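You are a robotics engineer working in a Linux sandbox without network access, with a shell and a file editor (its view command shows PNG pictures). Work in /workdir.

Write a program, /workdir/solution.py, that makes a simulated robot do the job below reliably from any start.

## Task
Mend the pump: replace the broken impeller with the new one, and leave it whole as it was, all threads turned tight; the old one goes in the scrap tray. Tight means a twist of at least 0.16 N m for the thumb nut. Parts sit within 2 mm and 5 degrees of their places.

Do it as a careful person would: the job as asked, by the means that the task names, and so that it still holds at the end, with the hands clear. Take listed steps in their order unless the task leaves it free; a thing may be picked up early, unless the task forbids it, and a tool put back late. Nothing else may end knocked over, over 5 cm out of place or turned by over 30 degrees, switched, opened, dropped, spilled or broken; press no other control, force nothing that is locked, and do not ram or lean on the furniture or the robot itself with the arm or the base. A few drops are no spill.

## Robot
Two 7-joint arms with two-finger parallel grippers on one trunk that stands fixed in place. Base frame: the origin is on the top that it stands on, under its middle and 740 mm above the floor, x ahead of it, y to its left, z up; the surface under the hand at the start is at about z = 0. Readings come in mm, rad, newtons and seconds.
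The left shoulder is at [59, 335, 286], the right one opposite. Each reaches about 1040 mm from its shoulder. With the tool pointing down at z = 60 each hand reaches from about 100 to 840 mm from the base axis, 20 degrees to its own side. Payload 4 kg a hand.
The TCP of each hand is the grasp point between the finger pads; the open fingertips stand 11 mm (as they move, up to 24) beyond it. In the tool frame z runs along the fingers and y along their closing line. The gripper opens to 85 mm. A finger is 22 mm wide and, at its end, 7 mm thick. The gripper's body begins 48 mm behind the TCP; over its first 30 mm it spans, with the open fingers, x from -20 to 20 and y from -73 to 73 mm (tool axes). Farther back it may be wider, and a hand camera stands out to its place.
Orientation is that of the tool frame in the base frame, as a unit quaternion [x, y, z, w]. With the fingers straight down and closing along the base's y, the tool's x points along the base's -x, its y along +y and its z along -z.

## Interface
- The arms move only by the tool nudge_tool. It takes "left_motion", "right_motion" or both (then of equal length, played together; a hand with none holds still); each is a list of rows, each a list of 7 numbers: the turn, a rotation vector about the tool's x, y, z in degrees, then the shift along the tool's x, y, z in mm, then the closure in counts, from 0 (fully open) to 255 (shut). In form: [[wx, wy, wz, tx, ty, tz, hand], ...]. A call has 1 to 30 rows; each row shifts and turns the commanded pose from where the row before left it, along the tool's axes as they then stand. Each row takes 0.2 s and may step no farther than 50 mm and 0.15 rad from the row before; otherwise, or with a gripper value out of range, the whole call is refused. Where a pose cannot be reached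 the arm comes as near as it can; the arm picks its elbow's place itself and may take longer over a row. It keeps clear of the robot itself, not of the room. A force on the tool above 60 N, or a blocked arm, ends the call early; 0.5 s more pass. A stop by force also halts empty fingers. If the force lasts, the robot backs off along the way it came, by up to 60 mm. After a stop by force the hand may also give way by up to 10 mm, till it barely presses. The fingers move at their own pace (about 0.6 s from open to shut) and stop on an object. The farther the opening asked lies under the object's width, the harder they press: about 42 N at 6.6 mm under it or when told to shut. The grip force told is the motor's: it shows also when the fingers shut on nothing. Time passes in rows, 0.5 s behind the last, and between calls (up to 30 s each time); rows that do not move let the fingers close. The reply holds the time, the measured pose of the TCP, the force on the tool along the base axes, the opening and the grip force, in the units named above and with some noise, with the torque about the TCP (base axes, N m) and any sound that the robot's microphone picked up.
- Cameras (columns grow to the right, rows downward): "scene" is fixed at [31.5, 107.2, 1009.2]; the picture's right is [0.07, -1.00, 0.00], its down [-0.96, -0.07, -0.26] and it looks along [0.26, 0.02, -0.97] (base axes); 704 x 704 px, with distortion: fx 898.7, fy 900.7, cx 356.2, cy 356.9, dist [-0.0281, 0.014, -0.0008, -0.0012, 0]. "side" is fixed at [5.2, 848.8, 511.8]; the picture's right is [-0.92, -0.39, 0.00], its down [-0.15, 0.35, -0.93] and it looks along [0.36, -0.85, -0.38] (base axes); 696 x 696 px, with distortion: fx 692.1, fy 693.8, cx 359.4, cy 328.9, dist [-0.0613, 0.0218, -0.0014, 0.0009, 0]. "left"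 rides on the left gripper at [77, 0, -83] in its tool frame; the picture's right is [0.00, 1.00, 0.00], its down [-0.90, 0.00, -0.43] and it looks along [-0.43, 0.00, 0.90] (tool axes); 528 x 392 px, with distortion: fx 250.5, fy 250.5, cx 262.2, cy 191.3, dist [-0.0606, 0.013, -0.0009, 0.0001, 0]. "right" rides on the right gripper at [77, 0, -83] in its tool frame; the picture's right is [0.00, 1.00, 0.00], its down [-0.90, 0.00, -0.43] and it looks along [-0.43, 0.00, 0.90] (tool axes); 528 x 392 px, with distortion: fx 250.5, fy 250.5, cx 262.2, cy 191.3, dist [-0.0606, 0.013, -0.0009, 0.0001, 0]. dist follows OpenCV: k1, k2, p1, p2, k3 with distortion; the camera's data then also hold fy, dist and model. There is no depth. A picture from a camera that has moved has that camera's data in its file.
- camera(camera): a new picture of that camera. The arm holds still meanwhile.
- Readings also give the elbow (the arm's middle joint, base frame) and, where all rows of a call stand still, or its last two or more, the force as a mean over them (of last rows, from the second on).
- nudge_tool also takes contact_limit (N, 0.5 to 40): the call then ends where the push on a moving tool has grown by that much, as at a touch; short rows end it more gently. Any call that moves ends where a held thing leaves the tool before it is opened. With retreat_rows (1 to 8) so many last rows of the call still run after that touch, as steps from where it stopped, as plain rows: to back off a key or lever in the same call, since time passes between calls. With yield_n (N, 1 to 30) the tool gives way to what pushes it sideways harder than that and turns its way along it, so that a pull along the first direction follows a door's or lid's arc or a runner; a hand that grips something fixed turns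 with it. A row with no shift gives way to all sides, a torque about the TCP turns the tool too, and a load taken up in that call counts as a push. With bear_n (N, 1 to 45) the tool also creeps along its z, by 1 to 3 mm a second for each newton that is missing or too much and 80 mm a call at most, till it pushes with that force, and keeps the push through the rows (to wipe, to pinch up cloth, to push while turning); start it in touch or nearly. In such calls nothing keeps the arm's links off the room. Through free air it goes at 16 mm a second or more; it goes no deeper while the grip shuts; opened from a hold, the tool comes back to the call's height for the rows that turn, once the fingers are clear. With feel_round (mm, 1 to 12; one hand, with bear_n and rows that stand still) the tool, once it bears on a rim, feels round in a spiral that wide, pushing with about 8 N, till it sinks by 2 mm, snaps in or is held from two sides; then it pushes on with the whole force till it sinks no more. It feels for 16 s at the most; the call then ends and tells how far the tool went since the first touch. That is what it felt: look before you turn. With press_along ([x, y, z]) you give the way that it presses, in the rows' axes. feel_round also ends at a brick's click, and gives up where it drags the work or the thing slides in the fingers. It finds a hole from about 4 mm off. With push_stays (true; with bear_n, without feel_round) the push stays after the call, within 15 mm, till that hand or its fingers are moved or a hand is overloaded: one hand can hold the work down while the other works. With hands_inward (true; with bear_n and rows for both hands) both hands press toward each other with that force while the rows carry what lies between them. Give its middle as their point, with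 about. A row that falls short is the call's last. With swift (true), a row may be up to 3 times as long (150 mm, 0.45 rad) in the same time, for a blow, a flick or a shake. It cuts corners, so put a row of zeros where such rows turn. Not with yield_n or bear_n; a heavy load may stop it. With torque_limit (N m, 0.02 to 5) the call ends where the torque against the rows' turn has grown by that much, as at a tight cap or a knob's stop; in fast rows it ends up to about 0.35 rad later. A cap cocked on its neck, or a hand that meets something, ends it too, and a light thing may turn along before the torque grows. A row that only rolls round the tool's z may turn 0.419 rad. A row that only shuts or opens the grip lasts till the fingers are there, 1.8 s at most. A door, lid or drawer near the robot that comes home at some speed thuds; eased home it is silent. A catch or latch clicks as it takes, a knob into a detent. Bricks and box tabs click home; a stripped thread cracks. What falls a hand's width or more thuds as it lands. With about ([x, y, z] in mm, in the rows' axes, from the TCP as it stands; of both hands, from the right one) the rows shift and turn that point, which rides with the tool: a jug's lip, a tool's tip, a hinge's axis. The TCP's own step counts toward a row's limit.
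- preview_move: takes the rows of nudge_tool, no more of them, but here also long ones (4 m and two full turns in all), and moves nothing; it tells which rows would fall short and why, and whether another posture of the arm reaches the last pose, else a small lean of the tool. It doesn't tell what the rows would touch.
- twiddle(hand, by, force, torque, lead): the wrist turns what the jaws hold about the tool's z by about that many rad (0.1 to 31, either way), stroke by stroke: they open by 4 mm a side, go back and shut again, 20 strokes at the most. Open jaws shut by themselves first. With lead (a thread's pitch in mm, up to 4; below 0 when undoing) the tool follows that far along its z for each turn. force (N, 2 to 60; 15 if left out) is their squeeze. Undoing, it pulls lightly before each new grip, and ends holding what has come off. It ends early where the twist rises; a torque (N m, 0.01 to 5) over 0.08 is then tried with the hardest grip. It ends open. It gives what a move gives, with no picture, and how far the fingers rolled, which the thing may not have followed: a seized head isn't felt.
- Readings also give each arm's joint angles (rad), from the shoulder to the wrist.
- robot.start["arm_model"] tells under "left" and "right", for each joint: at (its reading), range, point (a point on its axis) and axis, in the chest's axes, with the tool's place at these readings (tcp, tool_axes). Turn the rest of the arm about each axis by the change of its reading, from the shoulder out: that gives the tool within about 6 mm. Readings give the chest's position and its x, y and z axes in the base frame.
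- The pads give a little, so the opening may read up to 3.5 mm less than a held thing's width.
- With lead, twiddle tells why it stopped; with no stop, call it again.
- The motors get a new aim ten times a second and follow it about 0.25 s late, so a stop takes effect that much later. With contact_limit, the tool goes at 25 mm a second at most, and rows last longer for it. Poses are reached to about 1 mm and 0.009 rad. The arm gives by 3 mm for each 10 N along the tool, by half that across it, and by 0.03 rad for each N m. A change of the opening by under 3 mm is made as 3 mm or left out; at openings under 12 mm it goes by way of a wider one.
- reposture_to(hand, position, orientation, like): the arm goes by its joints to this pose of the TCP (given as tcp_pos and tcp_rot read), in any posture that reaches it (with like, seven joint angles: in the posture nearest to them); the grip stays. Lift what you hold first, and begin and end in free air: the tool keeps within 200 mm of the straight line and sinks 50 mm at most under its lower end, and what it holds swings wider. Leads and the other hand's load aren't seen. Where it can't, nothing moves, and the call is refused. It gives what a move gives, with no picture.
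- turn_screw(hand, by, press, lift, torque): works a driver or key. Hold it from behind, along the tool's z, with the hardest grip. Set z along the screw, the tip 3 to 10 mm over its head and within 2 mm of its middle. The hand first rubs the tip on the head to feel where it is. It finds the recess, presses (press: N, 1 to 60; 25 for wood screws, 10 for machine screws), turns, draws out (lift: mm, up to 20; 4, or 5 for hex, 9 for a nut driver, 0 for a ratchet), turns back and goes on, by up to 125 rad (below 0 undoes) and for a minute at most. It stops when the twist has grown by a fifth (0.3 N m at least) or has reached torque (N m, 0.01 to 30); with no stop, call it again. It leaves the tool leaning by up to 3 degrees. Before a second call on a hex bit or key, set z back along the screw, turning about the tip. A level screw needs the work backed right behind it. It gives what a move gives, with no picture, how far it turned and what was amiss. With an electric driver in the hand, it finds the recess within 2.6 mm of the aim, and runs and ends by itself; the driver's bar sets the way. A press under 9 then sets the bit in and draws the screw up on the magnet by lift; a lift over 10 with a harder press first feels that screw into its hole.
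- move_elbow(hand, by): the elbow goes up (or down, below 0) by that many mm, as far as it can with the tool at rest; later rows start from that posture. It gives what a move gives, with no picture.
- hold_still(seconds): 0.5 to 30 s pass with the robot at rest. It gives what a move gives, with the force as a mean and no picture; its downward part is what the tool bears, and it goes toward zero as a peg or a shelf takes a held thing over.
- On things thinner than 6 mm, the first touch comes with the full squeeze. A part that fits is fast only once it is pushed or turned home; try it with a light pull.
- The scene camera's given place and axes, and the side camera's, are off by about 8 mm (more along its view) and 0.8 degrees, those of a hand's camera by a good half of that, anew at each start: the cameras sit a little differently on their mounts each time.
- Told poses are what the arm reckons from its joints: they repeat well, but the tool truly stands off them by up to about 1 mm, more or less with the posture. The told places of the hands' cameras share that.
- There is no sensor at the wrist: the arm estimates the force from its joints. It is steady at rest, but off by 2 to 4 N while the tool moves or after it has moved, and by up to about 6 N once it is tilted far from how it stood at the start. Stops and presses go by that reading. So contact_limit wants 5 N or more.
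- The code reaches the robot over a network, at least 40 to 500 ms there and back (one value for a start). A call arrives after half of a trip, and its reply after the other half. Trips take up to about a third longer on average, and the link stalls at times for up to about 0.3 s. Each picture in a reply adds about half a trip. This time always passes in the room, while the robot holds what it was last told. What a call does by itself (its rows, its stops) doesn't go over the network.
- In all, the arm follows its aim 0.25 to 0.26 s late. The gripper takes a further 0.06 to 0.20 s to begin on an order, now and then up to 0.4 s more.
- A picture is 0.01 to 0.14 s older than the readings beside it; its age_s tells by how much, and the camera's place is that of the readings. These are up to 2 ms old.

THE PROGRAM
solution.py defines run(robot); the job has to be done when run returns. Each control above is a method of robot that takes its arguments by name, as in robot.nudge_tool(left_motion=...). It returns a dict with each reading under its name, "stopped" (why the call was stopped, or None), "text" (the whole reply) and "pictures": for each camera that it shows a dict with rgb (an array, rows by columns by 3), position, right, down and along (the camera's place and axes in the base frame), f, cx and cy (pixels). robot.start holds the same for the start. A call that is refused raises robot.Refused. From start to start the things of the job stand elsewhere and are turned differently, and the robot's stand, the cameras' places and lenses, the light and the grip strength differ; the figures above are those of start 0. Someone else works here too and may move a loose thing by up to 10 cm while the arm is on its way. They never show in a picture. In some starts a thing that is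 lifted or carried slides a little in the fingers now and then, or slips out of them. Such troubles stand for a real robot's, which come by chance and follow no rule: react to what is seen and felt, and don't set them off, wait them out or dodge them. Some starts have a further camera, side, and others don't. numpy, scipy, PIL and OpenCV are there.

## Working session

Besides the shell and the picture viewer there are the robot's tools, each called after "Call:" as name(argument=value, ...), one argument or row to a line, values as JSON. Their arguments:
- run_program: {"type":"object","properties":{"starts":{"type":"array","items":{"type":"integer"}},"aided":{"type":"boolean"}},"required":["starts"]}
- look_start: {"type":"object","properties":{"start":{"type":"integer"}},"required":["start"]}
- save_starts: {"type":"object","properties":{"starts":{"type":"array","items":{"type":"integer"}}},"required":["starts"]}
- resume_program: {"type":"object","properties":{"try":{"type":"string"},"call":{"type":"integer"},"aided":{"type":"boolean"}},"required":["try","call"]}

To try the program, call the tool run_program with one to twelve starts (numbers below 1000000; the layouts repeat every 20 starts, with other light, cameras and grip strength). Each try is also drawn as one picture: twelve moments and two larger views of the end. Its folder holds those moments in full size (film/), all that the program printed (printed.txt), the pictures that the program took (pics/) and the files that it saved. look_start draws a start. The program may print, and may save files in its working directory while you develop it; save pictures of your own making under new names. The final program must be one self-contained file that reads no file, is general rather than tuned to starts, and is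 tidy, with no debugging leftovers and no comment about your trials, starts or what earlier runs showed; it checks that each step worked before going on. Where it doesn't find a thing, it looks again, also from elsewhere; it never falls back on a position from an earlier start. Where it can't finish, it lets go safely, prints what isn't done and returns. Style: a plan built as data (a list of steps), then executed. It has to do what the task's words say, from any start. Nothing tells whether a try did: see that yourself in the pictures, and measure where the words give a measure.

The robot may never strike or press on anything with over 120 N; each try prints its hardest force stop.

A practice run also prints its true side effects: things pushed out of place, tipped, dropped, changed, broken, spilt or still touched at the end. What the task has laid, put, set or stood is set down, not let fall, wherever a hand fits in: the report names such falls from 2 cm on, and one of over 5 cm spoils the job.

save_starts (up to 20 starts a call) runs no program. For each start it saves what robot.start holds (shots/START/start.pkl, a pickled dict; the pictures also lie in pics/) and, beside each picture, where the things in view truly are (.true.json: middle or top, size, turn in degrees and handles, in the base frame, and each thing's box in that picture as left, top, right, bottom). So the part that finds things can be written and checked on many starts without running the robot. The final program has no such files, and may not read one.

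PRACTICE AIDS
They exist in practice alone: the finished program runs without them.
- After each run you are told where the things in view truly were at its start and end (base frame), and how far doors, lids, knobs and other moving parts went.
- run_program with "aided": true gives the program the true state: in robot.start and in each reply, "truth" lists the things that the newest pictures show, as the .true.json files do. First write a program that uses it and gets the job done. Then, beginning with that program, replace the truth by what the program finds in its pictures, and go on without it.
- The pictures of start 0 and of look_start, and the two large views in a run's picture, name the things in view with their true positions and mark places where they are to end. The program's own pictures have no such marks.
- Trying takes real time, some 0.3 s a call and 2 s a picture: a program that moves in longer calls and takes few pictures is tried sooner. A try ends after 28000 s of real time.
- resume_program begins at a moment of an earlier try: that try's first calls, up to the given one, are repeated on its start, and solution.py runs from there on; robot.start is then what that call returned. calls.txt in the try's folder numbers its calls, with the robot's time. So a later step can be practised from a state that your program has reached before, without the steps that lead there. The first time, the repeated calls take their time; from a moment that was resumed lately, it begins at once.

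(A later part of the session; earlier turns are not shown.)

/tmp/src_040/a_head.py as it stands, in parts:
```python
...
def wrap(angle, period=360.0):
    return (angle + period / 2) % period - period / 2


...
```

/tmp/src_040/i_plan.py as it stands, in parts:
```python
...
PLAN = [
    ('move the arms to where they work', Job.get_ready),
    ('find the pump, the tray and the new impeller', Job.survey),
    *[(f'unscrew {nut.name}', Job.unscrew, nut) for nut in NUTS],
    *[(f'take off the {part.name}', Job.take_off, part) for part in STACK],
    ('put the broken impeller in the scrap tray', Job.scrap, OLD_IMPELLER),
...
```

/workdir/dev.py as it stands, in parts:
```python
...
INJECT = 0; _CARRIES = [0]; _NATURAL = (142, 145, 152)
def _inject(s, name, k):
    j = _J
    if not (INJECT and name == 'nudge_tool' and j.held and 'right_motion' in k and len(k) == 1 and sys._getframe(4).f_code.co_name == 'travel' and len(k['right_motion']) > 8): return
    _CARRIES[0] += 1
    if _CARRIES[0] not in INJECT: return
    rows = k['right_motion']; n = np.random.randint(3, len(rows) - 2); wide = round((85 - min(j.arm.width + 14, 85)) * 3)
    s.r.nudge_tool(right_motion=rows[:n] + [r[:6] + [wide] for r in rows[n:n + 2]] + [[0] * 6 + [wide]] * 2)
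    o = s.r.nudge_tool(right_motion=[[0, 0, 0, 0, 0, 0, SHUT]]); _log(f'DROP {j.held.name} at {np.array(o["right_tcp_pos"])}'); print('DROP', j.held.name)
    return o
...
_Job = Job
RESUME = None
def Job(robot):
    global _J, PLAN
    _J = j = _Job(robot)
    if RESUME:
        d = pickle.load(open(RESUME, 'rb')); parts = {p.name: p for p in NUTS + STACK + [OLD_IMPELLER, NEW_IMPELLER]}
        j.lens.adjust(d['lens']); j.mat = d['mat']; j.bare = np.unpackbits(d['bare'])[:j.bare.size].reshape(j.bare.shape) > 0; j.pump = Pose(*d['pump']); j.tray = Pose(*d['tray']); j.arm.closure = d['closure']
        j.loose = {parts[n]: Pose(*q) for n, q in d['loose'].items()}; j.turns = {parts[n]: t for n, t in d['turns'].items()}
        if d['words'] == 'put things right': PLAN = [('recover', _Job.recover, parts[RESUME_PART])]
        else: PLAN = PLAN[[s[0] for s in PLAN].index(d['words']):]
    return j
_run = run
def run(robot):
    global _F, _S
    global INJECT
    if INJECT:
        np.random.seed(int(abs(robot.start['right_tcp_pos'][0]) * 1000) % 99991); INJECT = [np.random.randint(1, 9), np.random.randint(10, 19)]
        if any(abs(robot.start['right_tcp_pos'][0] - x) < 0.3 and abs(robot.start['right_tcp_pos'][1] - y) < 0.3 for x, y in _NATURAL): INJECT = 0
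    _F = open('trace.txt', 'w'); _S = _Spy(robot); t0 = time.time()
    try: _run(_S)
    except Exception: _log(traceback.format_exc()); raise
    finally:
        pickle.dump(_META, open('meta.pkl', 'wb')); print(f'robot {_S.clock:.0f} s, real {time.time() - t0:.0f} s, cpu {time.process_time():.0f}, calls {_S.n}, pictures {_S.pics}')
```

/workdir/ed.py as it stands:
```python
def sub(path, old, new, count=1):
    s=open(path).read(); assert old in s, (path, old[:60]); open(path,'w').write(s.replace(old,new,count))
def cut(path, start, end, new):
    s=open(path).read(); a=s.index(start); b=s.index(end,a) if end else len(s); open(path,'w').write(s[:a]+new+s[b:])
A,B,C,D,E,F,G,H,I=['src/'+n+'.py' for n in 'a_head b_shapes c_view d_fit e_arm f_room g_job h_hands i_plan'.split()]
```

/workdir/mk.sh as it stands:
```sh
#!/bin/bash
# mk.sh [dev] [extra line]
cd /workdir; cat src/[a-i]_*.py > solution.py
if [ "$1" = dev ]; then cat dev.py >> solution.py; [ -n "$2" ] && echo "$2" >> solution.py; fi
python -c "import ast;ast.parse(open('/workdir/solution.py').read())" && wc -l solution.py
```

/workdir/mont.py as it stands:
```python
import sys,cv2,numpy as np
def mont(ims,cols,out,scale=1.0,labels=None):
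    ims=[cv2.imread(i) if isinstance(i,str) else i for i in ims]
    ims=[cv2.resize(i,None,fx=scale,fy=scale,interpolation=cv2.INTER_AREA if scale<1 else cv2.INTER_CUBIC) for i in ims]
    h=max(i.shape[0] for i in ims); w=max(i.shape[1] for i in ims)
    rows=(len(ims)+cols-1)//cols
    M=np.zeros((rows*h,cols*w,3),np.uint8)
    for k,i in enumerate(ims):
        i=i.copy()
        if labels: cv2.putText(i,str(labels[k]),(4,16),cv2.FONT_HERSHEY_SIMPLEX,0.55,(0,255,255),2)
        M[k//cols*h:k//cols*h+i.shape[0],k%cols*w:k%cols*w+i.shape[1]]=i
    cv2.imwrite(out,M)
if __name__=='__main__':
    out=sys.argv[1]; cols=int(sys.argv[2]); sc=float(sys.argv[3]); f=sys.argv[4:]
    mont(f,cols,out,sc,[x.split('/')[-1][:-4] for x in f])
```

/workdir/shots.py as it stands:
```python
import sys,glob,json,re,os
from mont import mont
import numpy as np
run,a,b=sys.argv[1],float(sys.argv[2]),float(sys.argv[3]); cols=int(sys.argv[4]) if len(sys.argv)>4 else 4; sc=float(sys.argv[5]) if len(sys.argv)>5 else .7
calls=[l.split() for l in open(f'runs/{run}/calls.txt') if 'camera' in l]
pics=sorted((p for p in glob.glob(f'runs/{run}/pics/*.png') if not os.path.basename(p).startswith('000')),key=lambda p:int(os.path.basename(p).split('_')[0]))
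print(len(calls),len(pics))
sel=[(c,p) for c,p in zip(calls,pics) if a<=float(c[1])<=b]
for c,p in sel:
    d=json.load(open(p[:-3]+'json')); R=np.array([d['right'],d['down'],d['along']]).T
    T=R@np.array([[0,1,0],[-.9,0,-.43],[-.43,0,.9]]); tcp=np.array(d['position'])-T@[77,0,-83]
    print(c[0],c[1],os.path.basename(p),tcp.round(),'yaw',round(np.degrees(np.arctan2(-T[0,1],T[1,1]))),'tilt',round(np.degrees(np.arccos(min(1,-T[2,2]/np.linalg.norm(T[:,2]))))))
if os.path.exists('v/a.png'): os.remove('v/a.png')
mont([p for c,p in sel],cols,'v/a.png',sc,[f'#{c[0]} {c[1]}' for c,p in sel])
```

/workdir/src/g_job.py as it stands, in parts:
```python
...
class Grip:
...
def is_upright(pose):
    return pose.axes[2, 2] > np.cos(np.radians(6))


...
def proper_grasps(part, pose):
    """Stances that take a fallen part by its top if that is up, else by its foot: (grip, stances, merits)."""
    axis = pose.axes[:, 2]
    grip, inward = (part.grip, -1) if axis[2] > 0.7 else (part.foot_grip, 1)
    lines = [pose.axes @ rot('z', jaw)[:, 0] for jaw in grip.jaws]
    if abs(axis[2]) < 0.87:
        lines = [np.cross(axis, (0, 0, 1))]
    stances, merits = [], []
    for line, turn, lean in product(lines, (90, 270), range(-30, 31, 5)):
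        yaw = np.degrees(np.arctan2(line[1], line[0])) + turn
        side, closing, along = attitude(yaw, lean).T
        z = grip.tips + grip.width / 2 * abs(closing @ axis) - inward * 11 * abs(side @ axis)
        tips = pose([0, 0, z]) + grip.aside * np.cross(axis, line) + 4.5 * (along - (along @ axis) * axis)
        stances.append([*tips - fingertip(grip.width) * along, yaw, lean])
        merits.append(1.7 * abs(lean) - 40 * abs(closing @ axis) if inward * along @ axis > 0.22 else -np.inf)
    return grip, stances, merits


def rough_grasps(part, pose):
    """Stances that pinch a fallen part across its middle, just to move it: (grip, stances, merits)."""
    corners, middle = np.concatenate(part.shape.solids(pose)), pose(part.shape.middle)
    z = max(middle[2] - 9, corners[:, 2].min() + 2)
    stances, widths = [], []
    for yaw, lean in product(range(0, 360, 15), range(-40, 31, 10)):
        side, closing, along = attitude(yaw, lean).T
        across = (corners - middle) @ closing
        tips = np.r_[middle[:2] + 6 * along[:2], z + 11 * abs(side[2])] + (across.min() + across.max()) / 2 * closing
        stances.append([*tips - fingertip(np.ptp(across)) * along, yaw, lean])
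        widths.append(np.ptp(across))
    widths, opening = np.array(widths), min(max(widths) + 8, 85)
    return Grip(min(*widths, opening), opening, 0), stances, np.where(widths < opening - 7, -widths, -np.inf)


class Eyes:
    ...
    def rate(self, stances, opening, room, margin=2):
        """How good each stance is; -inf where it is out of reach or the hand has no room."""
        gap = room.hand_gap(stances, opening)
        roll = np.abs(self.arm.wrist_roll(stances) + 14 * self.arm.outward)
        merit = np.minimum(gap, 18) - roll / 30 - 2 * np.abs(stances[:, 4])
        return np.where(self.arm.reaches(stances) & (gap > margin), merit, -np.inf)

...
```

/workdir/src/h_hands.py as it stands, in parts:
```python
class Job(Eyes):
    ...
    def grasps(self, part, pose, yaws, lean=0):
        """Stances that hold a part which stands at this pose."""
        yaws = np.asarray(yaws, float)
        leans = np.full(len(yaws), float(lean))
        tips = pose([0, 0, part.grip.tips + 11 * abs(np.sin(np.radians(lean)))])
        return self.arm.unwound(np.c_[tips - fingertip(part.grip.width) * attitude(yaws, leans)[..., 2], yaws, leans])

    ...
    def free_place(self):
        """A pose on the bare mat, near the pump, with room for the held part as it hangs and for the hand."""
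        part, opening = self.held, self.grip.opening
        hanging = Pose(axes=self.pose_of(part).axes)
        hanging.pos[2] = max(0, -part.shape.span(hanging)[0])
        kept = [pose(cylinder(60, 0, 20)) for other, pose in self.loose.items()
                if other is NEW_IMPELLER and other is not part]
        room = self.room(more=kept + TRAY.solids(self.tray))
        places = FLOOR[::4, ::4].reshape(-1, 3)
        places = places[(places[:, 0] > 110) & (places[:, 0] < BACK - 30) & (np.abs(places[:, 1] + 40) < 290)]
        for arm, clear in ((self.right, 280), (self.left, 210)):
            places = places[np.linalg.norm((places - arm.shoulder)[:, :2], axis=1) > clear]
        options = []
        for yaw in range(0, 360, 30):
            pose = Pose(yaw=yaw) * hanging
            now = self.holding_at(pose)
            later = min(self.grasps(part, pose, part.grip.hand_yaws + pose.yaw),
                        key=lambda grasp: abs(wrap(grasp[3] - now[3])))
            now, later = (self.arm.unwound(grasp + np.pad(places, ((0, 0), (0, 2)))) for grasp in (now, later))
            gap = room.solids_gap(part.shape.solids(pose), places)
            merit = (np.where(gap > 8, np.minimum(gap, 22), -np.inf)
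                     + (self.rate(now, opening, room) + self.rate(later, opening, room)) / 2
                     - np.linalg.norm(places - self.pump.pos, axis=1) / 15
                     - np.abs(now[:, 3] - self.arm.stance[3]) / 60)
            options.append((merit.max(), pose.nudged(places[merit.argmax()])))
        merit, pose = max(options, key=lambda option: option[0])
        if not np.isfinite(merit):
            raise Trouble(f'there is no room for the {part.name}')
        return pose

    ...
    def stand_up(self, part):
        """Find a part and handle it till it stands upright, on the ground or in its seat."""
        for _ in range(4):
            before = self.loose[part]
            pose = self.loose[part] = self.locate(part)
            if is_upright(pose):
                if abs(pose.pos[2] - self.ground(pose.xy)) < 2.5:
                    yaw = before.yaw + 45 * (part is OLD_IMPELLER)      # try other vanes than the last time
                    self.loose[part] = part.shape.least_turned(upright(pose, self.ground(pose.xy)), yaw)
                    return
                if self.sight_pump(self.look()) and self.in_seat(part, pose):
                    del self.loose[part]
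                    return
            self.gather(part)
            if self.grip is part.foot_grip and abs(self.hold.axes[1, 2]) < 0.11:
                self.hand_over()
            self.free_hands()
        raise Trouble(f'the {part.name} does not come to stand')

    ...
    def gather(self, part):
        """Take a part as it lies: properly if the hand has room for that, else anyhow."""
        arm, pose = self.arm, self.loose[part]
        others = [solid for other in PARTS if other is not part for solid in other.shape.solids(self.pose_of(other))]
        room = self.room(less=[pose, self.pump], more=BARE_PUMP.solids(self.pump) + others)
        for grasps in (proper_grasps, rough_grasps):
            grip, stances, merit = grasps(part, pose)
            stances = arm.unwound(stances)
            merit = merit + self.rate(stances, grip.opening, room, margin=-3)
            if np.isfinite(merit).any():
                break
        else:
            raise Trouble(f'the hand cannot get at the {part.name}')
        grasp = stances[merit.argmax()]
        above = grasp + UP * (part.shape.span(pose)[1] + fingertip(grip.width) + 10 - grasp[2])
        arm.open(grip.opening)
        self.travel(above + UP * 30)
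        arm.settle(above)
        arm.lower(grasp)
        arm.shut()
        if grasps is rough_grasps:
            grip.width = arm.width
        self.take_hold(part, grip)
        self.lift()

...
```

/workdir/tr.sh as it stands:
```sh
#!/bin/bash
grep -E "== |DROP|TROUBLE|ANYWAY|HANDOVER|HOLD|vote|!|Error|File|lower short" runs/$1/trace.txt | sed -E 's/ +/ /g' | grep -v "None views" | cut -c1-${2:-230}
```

```bash
cd /workdir && ./tr.sh 049_start210 230 | head -50; python shots.py 049_start210 260 480 6 0.55 | head -3
```

```text
 263.1 #0 == recover
 290.4 #9 ANYWAY thumb nut place=[ 431.7 -108. 11.4] s=0.98 n=127 at=[438.6 -95.2 12.2] tilt=90 yaw=149 low=0.6 TRUE [([433.0, -105.0, 12.0], 90), ([272.0, -10.0, 123.0], 0), ([245.0, -94.0, 123.0], 0)]
 313.1 #19 HOLD thumb nut 1 hold=[ 3.8 10.6 15.7] w=21.1 ff=31.4 stance=[ 432.2 -103.5 28.3 -44.6 10. ] q=[ 0.6 0.7 -0. 1.9 0.4 0.5 1.4]
 327.4 #24 lower short=5.5 off=[0.9 0.4] F=[-1.2 3.3 -0.6]
 355.2 #35 ANYWAY thumb nut place=[396.2 -9.9 12.1] s=0.98 n=183 at=[408.7 -14.2 13.1] tilt=90 yaw=-103 low=1.5 TRUE [([398.0, -13.0, 12.0], 90), ([272.0, -10.0, 123.0], 0), ([245.0, -94.0, 123.0], 0)]
 370.9 #41 HOLD thumb nut 1 hold=[ 1.4 9.7 15.1] w=20.8 ff=32.2 stance=[ 399.1 -11.8 28.2 -105.3 -0.3] q=[ 0.8 0.7 0. 1.8 -0.1 0.6 0.6]
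 383.6 #46 lower short=6.6 off=[-0. -0.7] F=[0.1 2.8 1.2]
 411.3 #57 ANYWAY thumb nut place=[395.7 -7.4 13.2] s=0.93 n=173 at=[410.8 -9.1 12.3] tilt=90 yaw=83 low=0.7 TRUE [([400.0, -8.0, 12.0], 90), ([272.0, -10.0, 123.0], 0), ([245.0, -94.0, 123.0], 0)]
 428.6 #65 HOLD thumb nut 1 hold=[-0.1 10.1 14.3] w=20.8 ff=32.2 stance=[ 400.6 -6.4 26.6 -105. -0.3] q=[ 0.8 0.8 0. 1.8 -0.1 0.6 0.6]
 435.7 #68 !nudge_tool ['heard: thud'] stopped in row 19 (right hand): the held thing left the tool; the commanded pose is now the measured one rolled=None p=[400. -7.9 80.4] w=0.0 q=[ 0.8 0.6 0. 1.7 -0. 0.7 0.6]
 435.7 #68 ** TROUBLE the fingers are empty [play < move < travel < free_hands < stand_up < recover]
 435.7 #68 == put things right
 462.1 #78 ANYWAY thumb nut place=[409.7 -10.5 14.7] s=0.89 n=163 at=[405.2 -28.4 12.4] tilt=90 yaw=75 low=0.8 TRUE [([394.0, -27.0, 12.0], 90), ([272.0, -10.0, 123.0], 0), ([245.0, -94.0, 123.0], 0)]
 481.3 #87 HOLD thumb nut 1 hold=[-0.1 10.3 14.2] w=20.8 ff=31.9 stance=[ 395.3 -25.5 26.6 -104.9 0.2] q=[ 0.8 0.7 0.1 1.8 -0.1 0.6 0.6]
 493.9 #92 lower short=5.6 off=[ 0.3 -0. ] F=[-1.7 2.4 1.5]
 521.7 #103 ANYWAY thumb nut place=[396.1 -6. 12.2] s=0.94 n=173 at=[406.7 -21.4 12.3] tilt=89 yaw=-132 low=0.8 TRUE [([396.0, -20.0, 12.0], 90), ([272.0, -10.0, 123.0], 0), ([245.0, -94.0, 123.0], 0)]
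 539.7 #112 HOLD thumb nut 1 hold=[ 0.4 10.5 14.8] w=21.1 ff=32.3 stance=[ 396.9 -18.6 27. -105.2 0.1] q=[ 0.8 0.7 0. 1.8 -0. 0.6 0.6]
 552.4 #117 lower short=5.7 off=[0.2 0.6] F=[ 0. -2.5 1.4]
 580.3 #128 ANYWAY thumb nut place=[396. 4.4 12.5] s=0.95 n=175 at=[408.9 -2.3 12.3] tilt=90 yaw=-110 low=0.7 TRUE [([398.0, -1.0, 12.0], 90), ([272.0, -10.0, 123.0], 0), ([245.0, -94.0, 123.0], 0)]
 596.5 #135 HOLD thumb nut 1 hold=[ 0.2 10.2 14.6] w=20.8 ff=32.1 stance=[ 399.2 0.4 26.9 -104.9 -0.1] q=[ 0.8 0.8 0.1 1.8 -0.1 0.6 0.6]
 609.1 #140 lower short=5.9 off=[0.2 0.8] F=[-0.5 -0.5 0.1]
 636.8 #151 ANYWAY thumb nut place=[396.1 -15.2 12.5] s=0.97 n=179 at=[410.2 -19.2 12.2] tilt=90 yaw=-105 low=0.6 TRUE [([399.0, -18.0, 12.0], 90), ([272.0, -10.0, 123.0], 0), ([245.0, -94.0, 123.0], 0)]
 652.4 #157 HOLD thumb nut 1 hold=[-0.8 10.1 14.6] w=20.8 ff=31.5 stance=[ 400.5 -16.1 26.8 -105. -0.4] q=[ 0.8 0.7 0. 1.8 -0.1 0.6 0.6]
 665.0 #162 lower short=5.6 off=[-0.2 -0.1] F=[-0.3 -0.3 -0.7]
 676.6 #167 ** TROUBLE the thumb nut 1 does not come to stand [stand_up < recover]
 676.6 #167 == put things right
 695.1 #176 ANYWAY thumb nut place=[395.6 -16.3 12.1] s=0.97 n=203 at=[410.5 -18.9 11.8] tilt=91 yaw=-72 low=-0.3 TRUE [([399.0, -17.0, 12.0], 90), ([272.0, -10.0, 123.0], 0), ([245.0, -94.0, 123.0], 0)]
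 714.0 #185 HOLD thumb nut 1 hold=[ 0.4 9.6 13.5] w=20.8 ff=32.2 stance=[ 400.2 -16.6 25.3 -105.2 -0.1] q=[ 0.8 0.7 0.1 1.8 -0.1 0.6 0.6]
 726.7 #190 lower short=4.7 off=[-0.3 -0.3] F=[0.8 0.7 2.4]
 754.5 #201 ANYWAY thumb nut place=[395.5 -6.5 11.4] s=0.94 n=175 at=[407.3 -20.8 12.7] tilt=90 yaw=62 low=0.9 TRUE [([397.0, -19.0, 12.0], 90), ([272.0, -10.0, 123.0], 0), ([245.0, -94.0, 123.0], 0)]
 771.8 #209 HOLD thumb nut 1 hold=[ 0.4 10.2 14.4] w=20.8 ff=31.3 stance=[ 397. -17.7 27.1 -105.1 -0. ] q=[ 0.8 0.7 0. 1.8 -0.1 0.6 0.6]
 784.5 #214 lower short=5.9 off=[-0.1 0.7] F=[-0.2 1.7 0.4]
 812.0 #225 ANYWAY thumb nut place=[395.9 -15.4 12.5] s=0.94 n=177 at=[415.7 2.8 12.7] tilt=90 yaw=25 low=1.0 TRUE [([405.0, 4.0, 12.0], 90), ([272.0, -10.0, 123.0], 0), ([245.0, -94.0, 123.0], 0)]
 827.5 #231 HOLD thumb nut 1 hold=[ 0.4 10.3 15.2] w=21.1 ff=31.8 stance=[ 405.5 6. 27.9 -105.3 0. ] q=[ 0.8 0.8 0. 1.7 -0.1 0.6 0.6]
 840.3 #236 lower short=5.7 off=[0.2 0.6] F=[0.1 0.8 2.2]
 867.8 #247 ANYWAY thumb nut place=[396. -15.7 12.3] s=0.93 n=172 at=[406.7 -31.3 11.7] tilt=90 yaw=71 low=0.0 TRUE [([396.0, -30.0, 12.0], 90), ([272.0, -10.0, 123.0], 0), ([245.0, -94.0, 123.0], 0)]
 885.9 #256 HOLD thumb nut 1 hold=[ 0.5 10.2 15.1] w=20.8 ff=31.6 stance=[ 396.2 -28.9 26.9 -105.3 0.3] q=[ 0.8 0.7 0. 1.8 -0.1 0.6 0.6]
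 898.9 #261 lower short=4.9 off=[0.2 0.3] F=[ 0.8 0.6 -0.4]
 910.5 #266 ** TROUBLE the thumb nut 1 does not come to stand [stand_up < recover]
 910.5 #266 == put things right
 929.2 #275 ANYWAY thumb nut place=[395.9 -5.8 11.6] s=0.95 n=176 at=[410.8 -6.5 12.3] tilt=90 yaw=128 low=0.7 TRUE [([400.0, -5.0, 12.0], 90), ([272.0, -10.0, 123.0], 0), ([245.0, -94.0, 123.0], 0)]
 946.0 #282 HOLD thumb nut 1 hold=[-0.5 10.4 14.7] w=20.8 ff=31.8 stance=[ 400.9 -2.9 26.9 -105.2 -0.1] q=[ 0.8 0.8 0. 1.8 -0. 0.6 0.6]
 958.7 #287 lower short=6.0 off=[-0. 0.3] F=[-1.7 1. -0.6]
 986.2 #298 ANYWAY thumb nut place=[396. -15.6 12.7] s=0.92 n=171 at=[409.6 -20.4 12.1] tilt=90 yaw=81 low=0.5 TRUE [([399.0, -19.0, 12.0], 90), ([272.0, -10.0, 123.0], 0), ([245.0, -94.0, 123.0], 0)]
 1001.8 #304 HOLD thumb nut 1 hold=[-0.2 10.6 14.9] w=21.1 ff=32.3 stance=[ 399.4 -17.1 27. -105. 0.1] q=[ 0.8 0.7 0. 1.8 -0. 0.6 0.6]
 1014.6 #309 lower short=5.7 off=[-0.1 -0.2] F=[ 0.7 -0.9 1. ]
 1042.3 #320 ANYWAY thumb nut place=[395.8 3.7 12.4] s=0.96 n=177 at=[409.3 -0.3 11.8] tilt=90 yaw=-175 low=0.3 TRUE [([398.0, 1.0, 12.0], 90), ([272.0, -10.0, 123.0], 0), ([245.0, -94.0, 123.0], 0)]
 1060.8 #329 HOLD thumb nut 1 hold=[ 0.3 9.6 14.1] w=21.1 ff=32.1 stance=[ 398.8 2.4 26. -105.1 0.3] q=[ 0.8 0.8 0. 1.7 -0. 0.6 0.6]
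 1073.9 #334 lower short=5.2 off=[0.2 0.3] F=[ 1.3 1.2 -0.5]
 1101.6 #345 ANYWAY thumb nut place=[396. -5.8 11.8] s=0.92 n=172 at=[410.7 -10. 12.2] tilt=89 yaw=92 low=0.9 TRUE [([400.0, -9.0, 12.0], 90), ([272.0, -10.0, 123.0], 0), ([245.0, -94.0, 123.0], 0)]
159 140
105 263.1 251_right.png [346.  -6. 148.] yaw 130 tilt 0
110 279.2 261_right.png [397. -18.  27.] yaw -105 tilt 0
```

```bash
cd /workdir && python - <<'E'
from ed import *
sub(H, '''            later = min(self.grasps(part, pose, part.grip.hand_yaws + pose.yaw),
                        key=lambda grasp: abs(wrap(grasp[3] - now[3])))
''', '''            if is_upright(pose):
                later = min(self.grasps(part, pose, part.grip.hand_yaws + pose.yaw),
                            key=lambda grasp: abs(wrap(grasp[3] - now[3])))
            else:
                _, stances, merit = proper_grasps(part, pose)
                later = stances[np.argmax(merit - stances[:, 4])]
''')
sub(G, "    return grip, stances, merits\n", "    return grip, np.array(stances), np.array(merits)\n")
sub(G, '''    widths, opening = np.array(widths), min(max(widths) + 8, 85)
    return Grip(min(*widths, opening), opening, 0), stances, np.where(widths < opening - 7, -widths, -np.inf)
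''', '''    widths, opening = np.array(widths), min(max(widths) + 8, 85)
    merits = np.where(widths < opening - 7, -widths, -np.inf)
    return Grip(min(*widths, opening), opening, 0), np.array(stances), merits
''')
sub(H, "merit = merit + self.rate(stances, grip.opening, room, margin=-3)", "merit += self.rate(stances, grip.opening, room, margin=-3)")
E
./mk.sh dev "RESUME='/workdir/runs/048_start210/state_0105.pkl'; RESUME_PART='thumb nut 1'" && python -c "import solution"
```

```text
1749 solution.py
```

Call:
resume_program(
  try="048_start210",
  call=105,
  aided=true,
)

```text
start 210: the program ran to its end; ended at 467 s after 79 calls; force stops 0; side effects: none; picture: runs/050_start210/film.png
truly, at the start (base frame, mm): pump motor middle [282.0, -60.0, 61.0], turned -78.0 degrees; new impeller middle [142.0, -153.0, 8.0], turned 59.0 degrees; coin trap middle [282.0, -60.0, 86.0], turned -78.0 degrees; pump housing middle [285.0, -76.0, 97.0], turned -78.0 degrees; clamp ring middle [279.0, -49.0, 116.0], turned -78.0 degrees; lock cap middle [282.0, -60.0, 94.0], turned -78.0 degrees; thumb nut middle [330.0, -76.0, 123.0], turned -78.0 degrees; thumb nut middle [271.0, -10.0, 123.0], turned -78.0 degrees; thumb nut middle [244.0, -94.0, 123.0], turned -78.0 degrees; broken impeller middle [282.0, -60.0, 79.0], turned -78.0 degrees; scrap tray top [255.0, 100.0, 4.0], turned -90.0 degrees; pump leaflet middle [589.0, 140.0, 133.0], turned -90.0 degrees; prize wheel leaflet middle [675.0, -187.0, 133.0], turned 0.0 degrees; crown middle [415.0, 190.0, 9.0], turned -90.0 degrees; scrap tray middle [255.0, 100.0, 11.0], turned -90.0 degrees; small tier middle [310.0, 195.0, 12.0], turned -90.0 degrees
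truly, at the end (base frame, mm): pump motor middle [282.0, -60.0, 61.0], turned -78.0 degrees; new impeller middle [142.0, -153.0, 8.0], turned 59.0 degrees; pump housing middle [286.0, -76.0, 97.0], turned -78.0 degrees; clamp ring middle [280.0, -49.0, 117.0], turned -78.0 degrees; lock cap middle [282.0, -60.0, 94.0], turned -78.0 degrees; thumb nut middle [310.0, -181.0, 11.0], turned -137.0 degrees; thumb nut middle [272.0, -10.0, 123.0], turned -78.0 degrees; thumb nut middle [245.0, -94.0, 123.0], turned -78.0 degrees; broken impeller middle [282.0, -60.0, 79.0], turned -78.0 degrees; scrap tray top [255.0, 100.0, 4.0], turned -90.0 degrees; wheel disc middle [290.0, -395.0, 16.0], turned 14.0 degrees; scrap tray middle [255.0, 100.0, 11.0], turned -90.0 degrees; wheel stand middle [531.0, -410.0, 50.0], turned 0.0 degrees; pointer middle [325.0, -530.0, 5.0], turned 6.0 degrees; prize wheel leaflet middle [675.0, -187.0, 133.0], turned 0.0 degrees; pointer post middle [450.0, -530.0, 30.0], turned 0.0 degrees
The pump is mended.
robot 467 s, real 115 s, cpu 8, calls 79, pictures 12
```

```bash
cd /workdir && python - <<'E'
from ed import *
sub('dev.py', "INJECT = [np.random.randint(1, 9), np.random.randint(10, 19)]", "INJECT = list(np.random.choice(np.arange(1, 26), INJECT, replace=False))")
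sub('dev.py', "n = np.random.randint(3, len(rows) - 2)", "n = np.random.randint(0, len(rows) - 4)")
sub('dev.py', "and len(rows) > 8", "and len(rows) > 8") if 0 else None
sub('dev.py', "    if RESUME:\n", "    if SHORT: PLAN = [s for s in PLAN if not s[0].startswith('tighten')]\n    if RESUME:\n")
sub('dev.py', "RESUME = None\n", "RESUME = None; SHORT = False\n")
sub('dev.py', "def run(robot):\n    global _F, _S", "def print(*a, _p=print):\n    _SAID.append(1)\n    if len(_SAID) < 14 or str(a[0]).startswith(('robot', 'The', 'Not')): _p(' '.join(map(str, a))[:130])\n_SAID = []\ndef run(robot):\n    global _F, _S")
E
./mk.sh dev "INJECT = 6; _NATURAL = []; SHORT = True" && python -c "import solution"
```

```text
1754 solution.py
```

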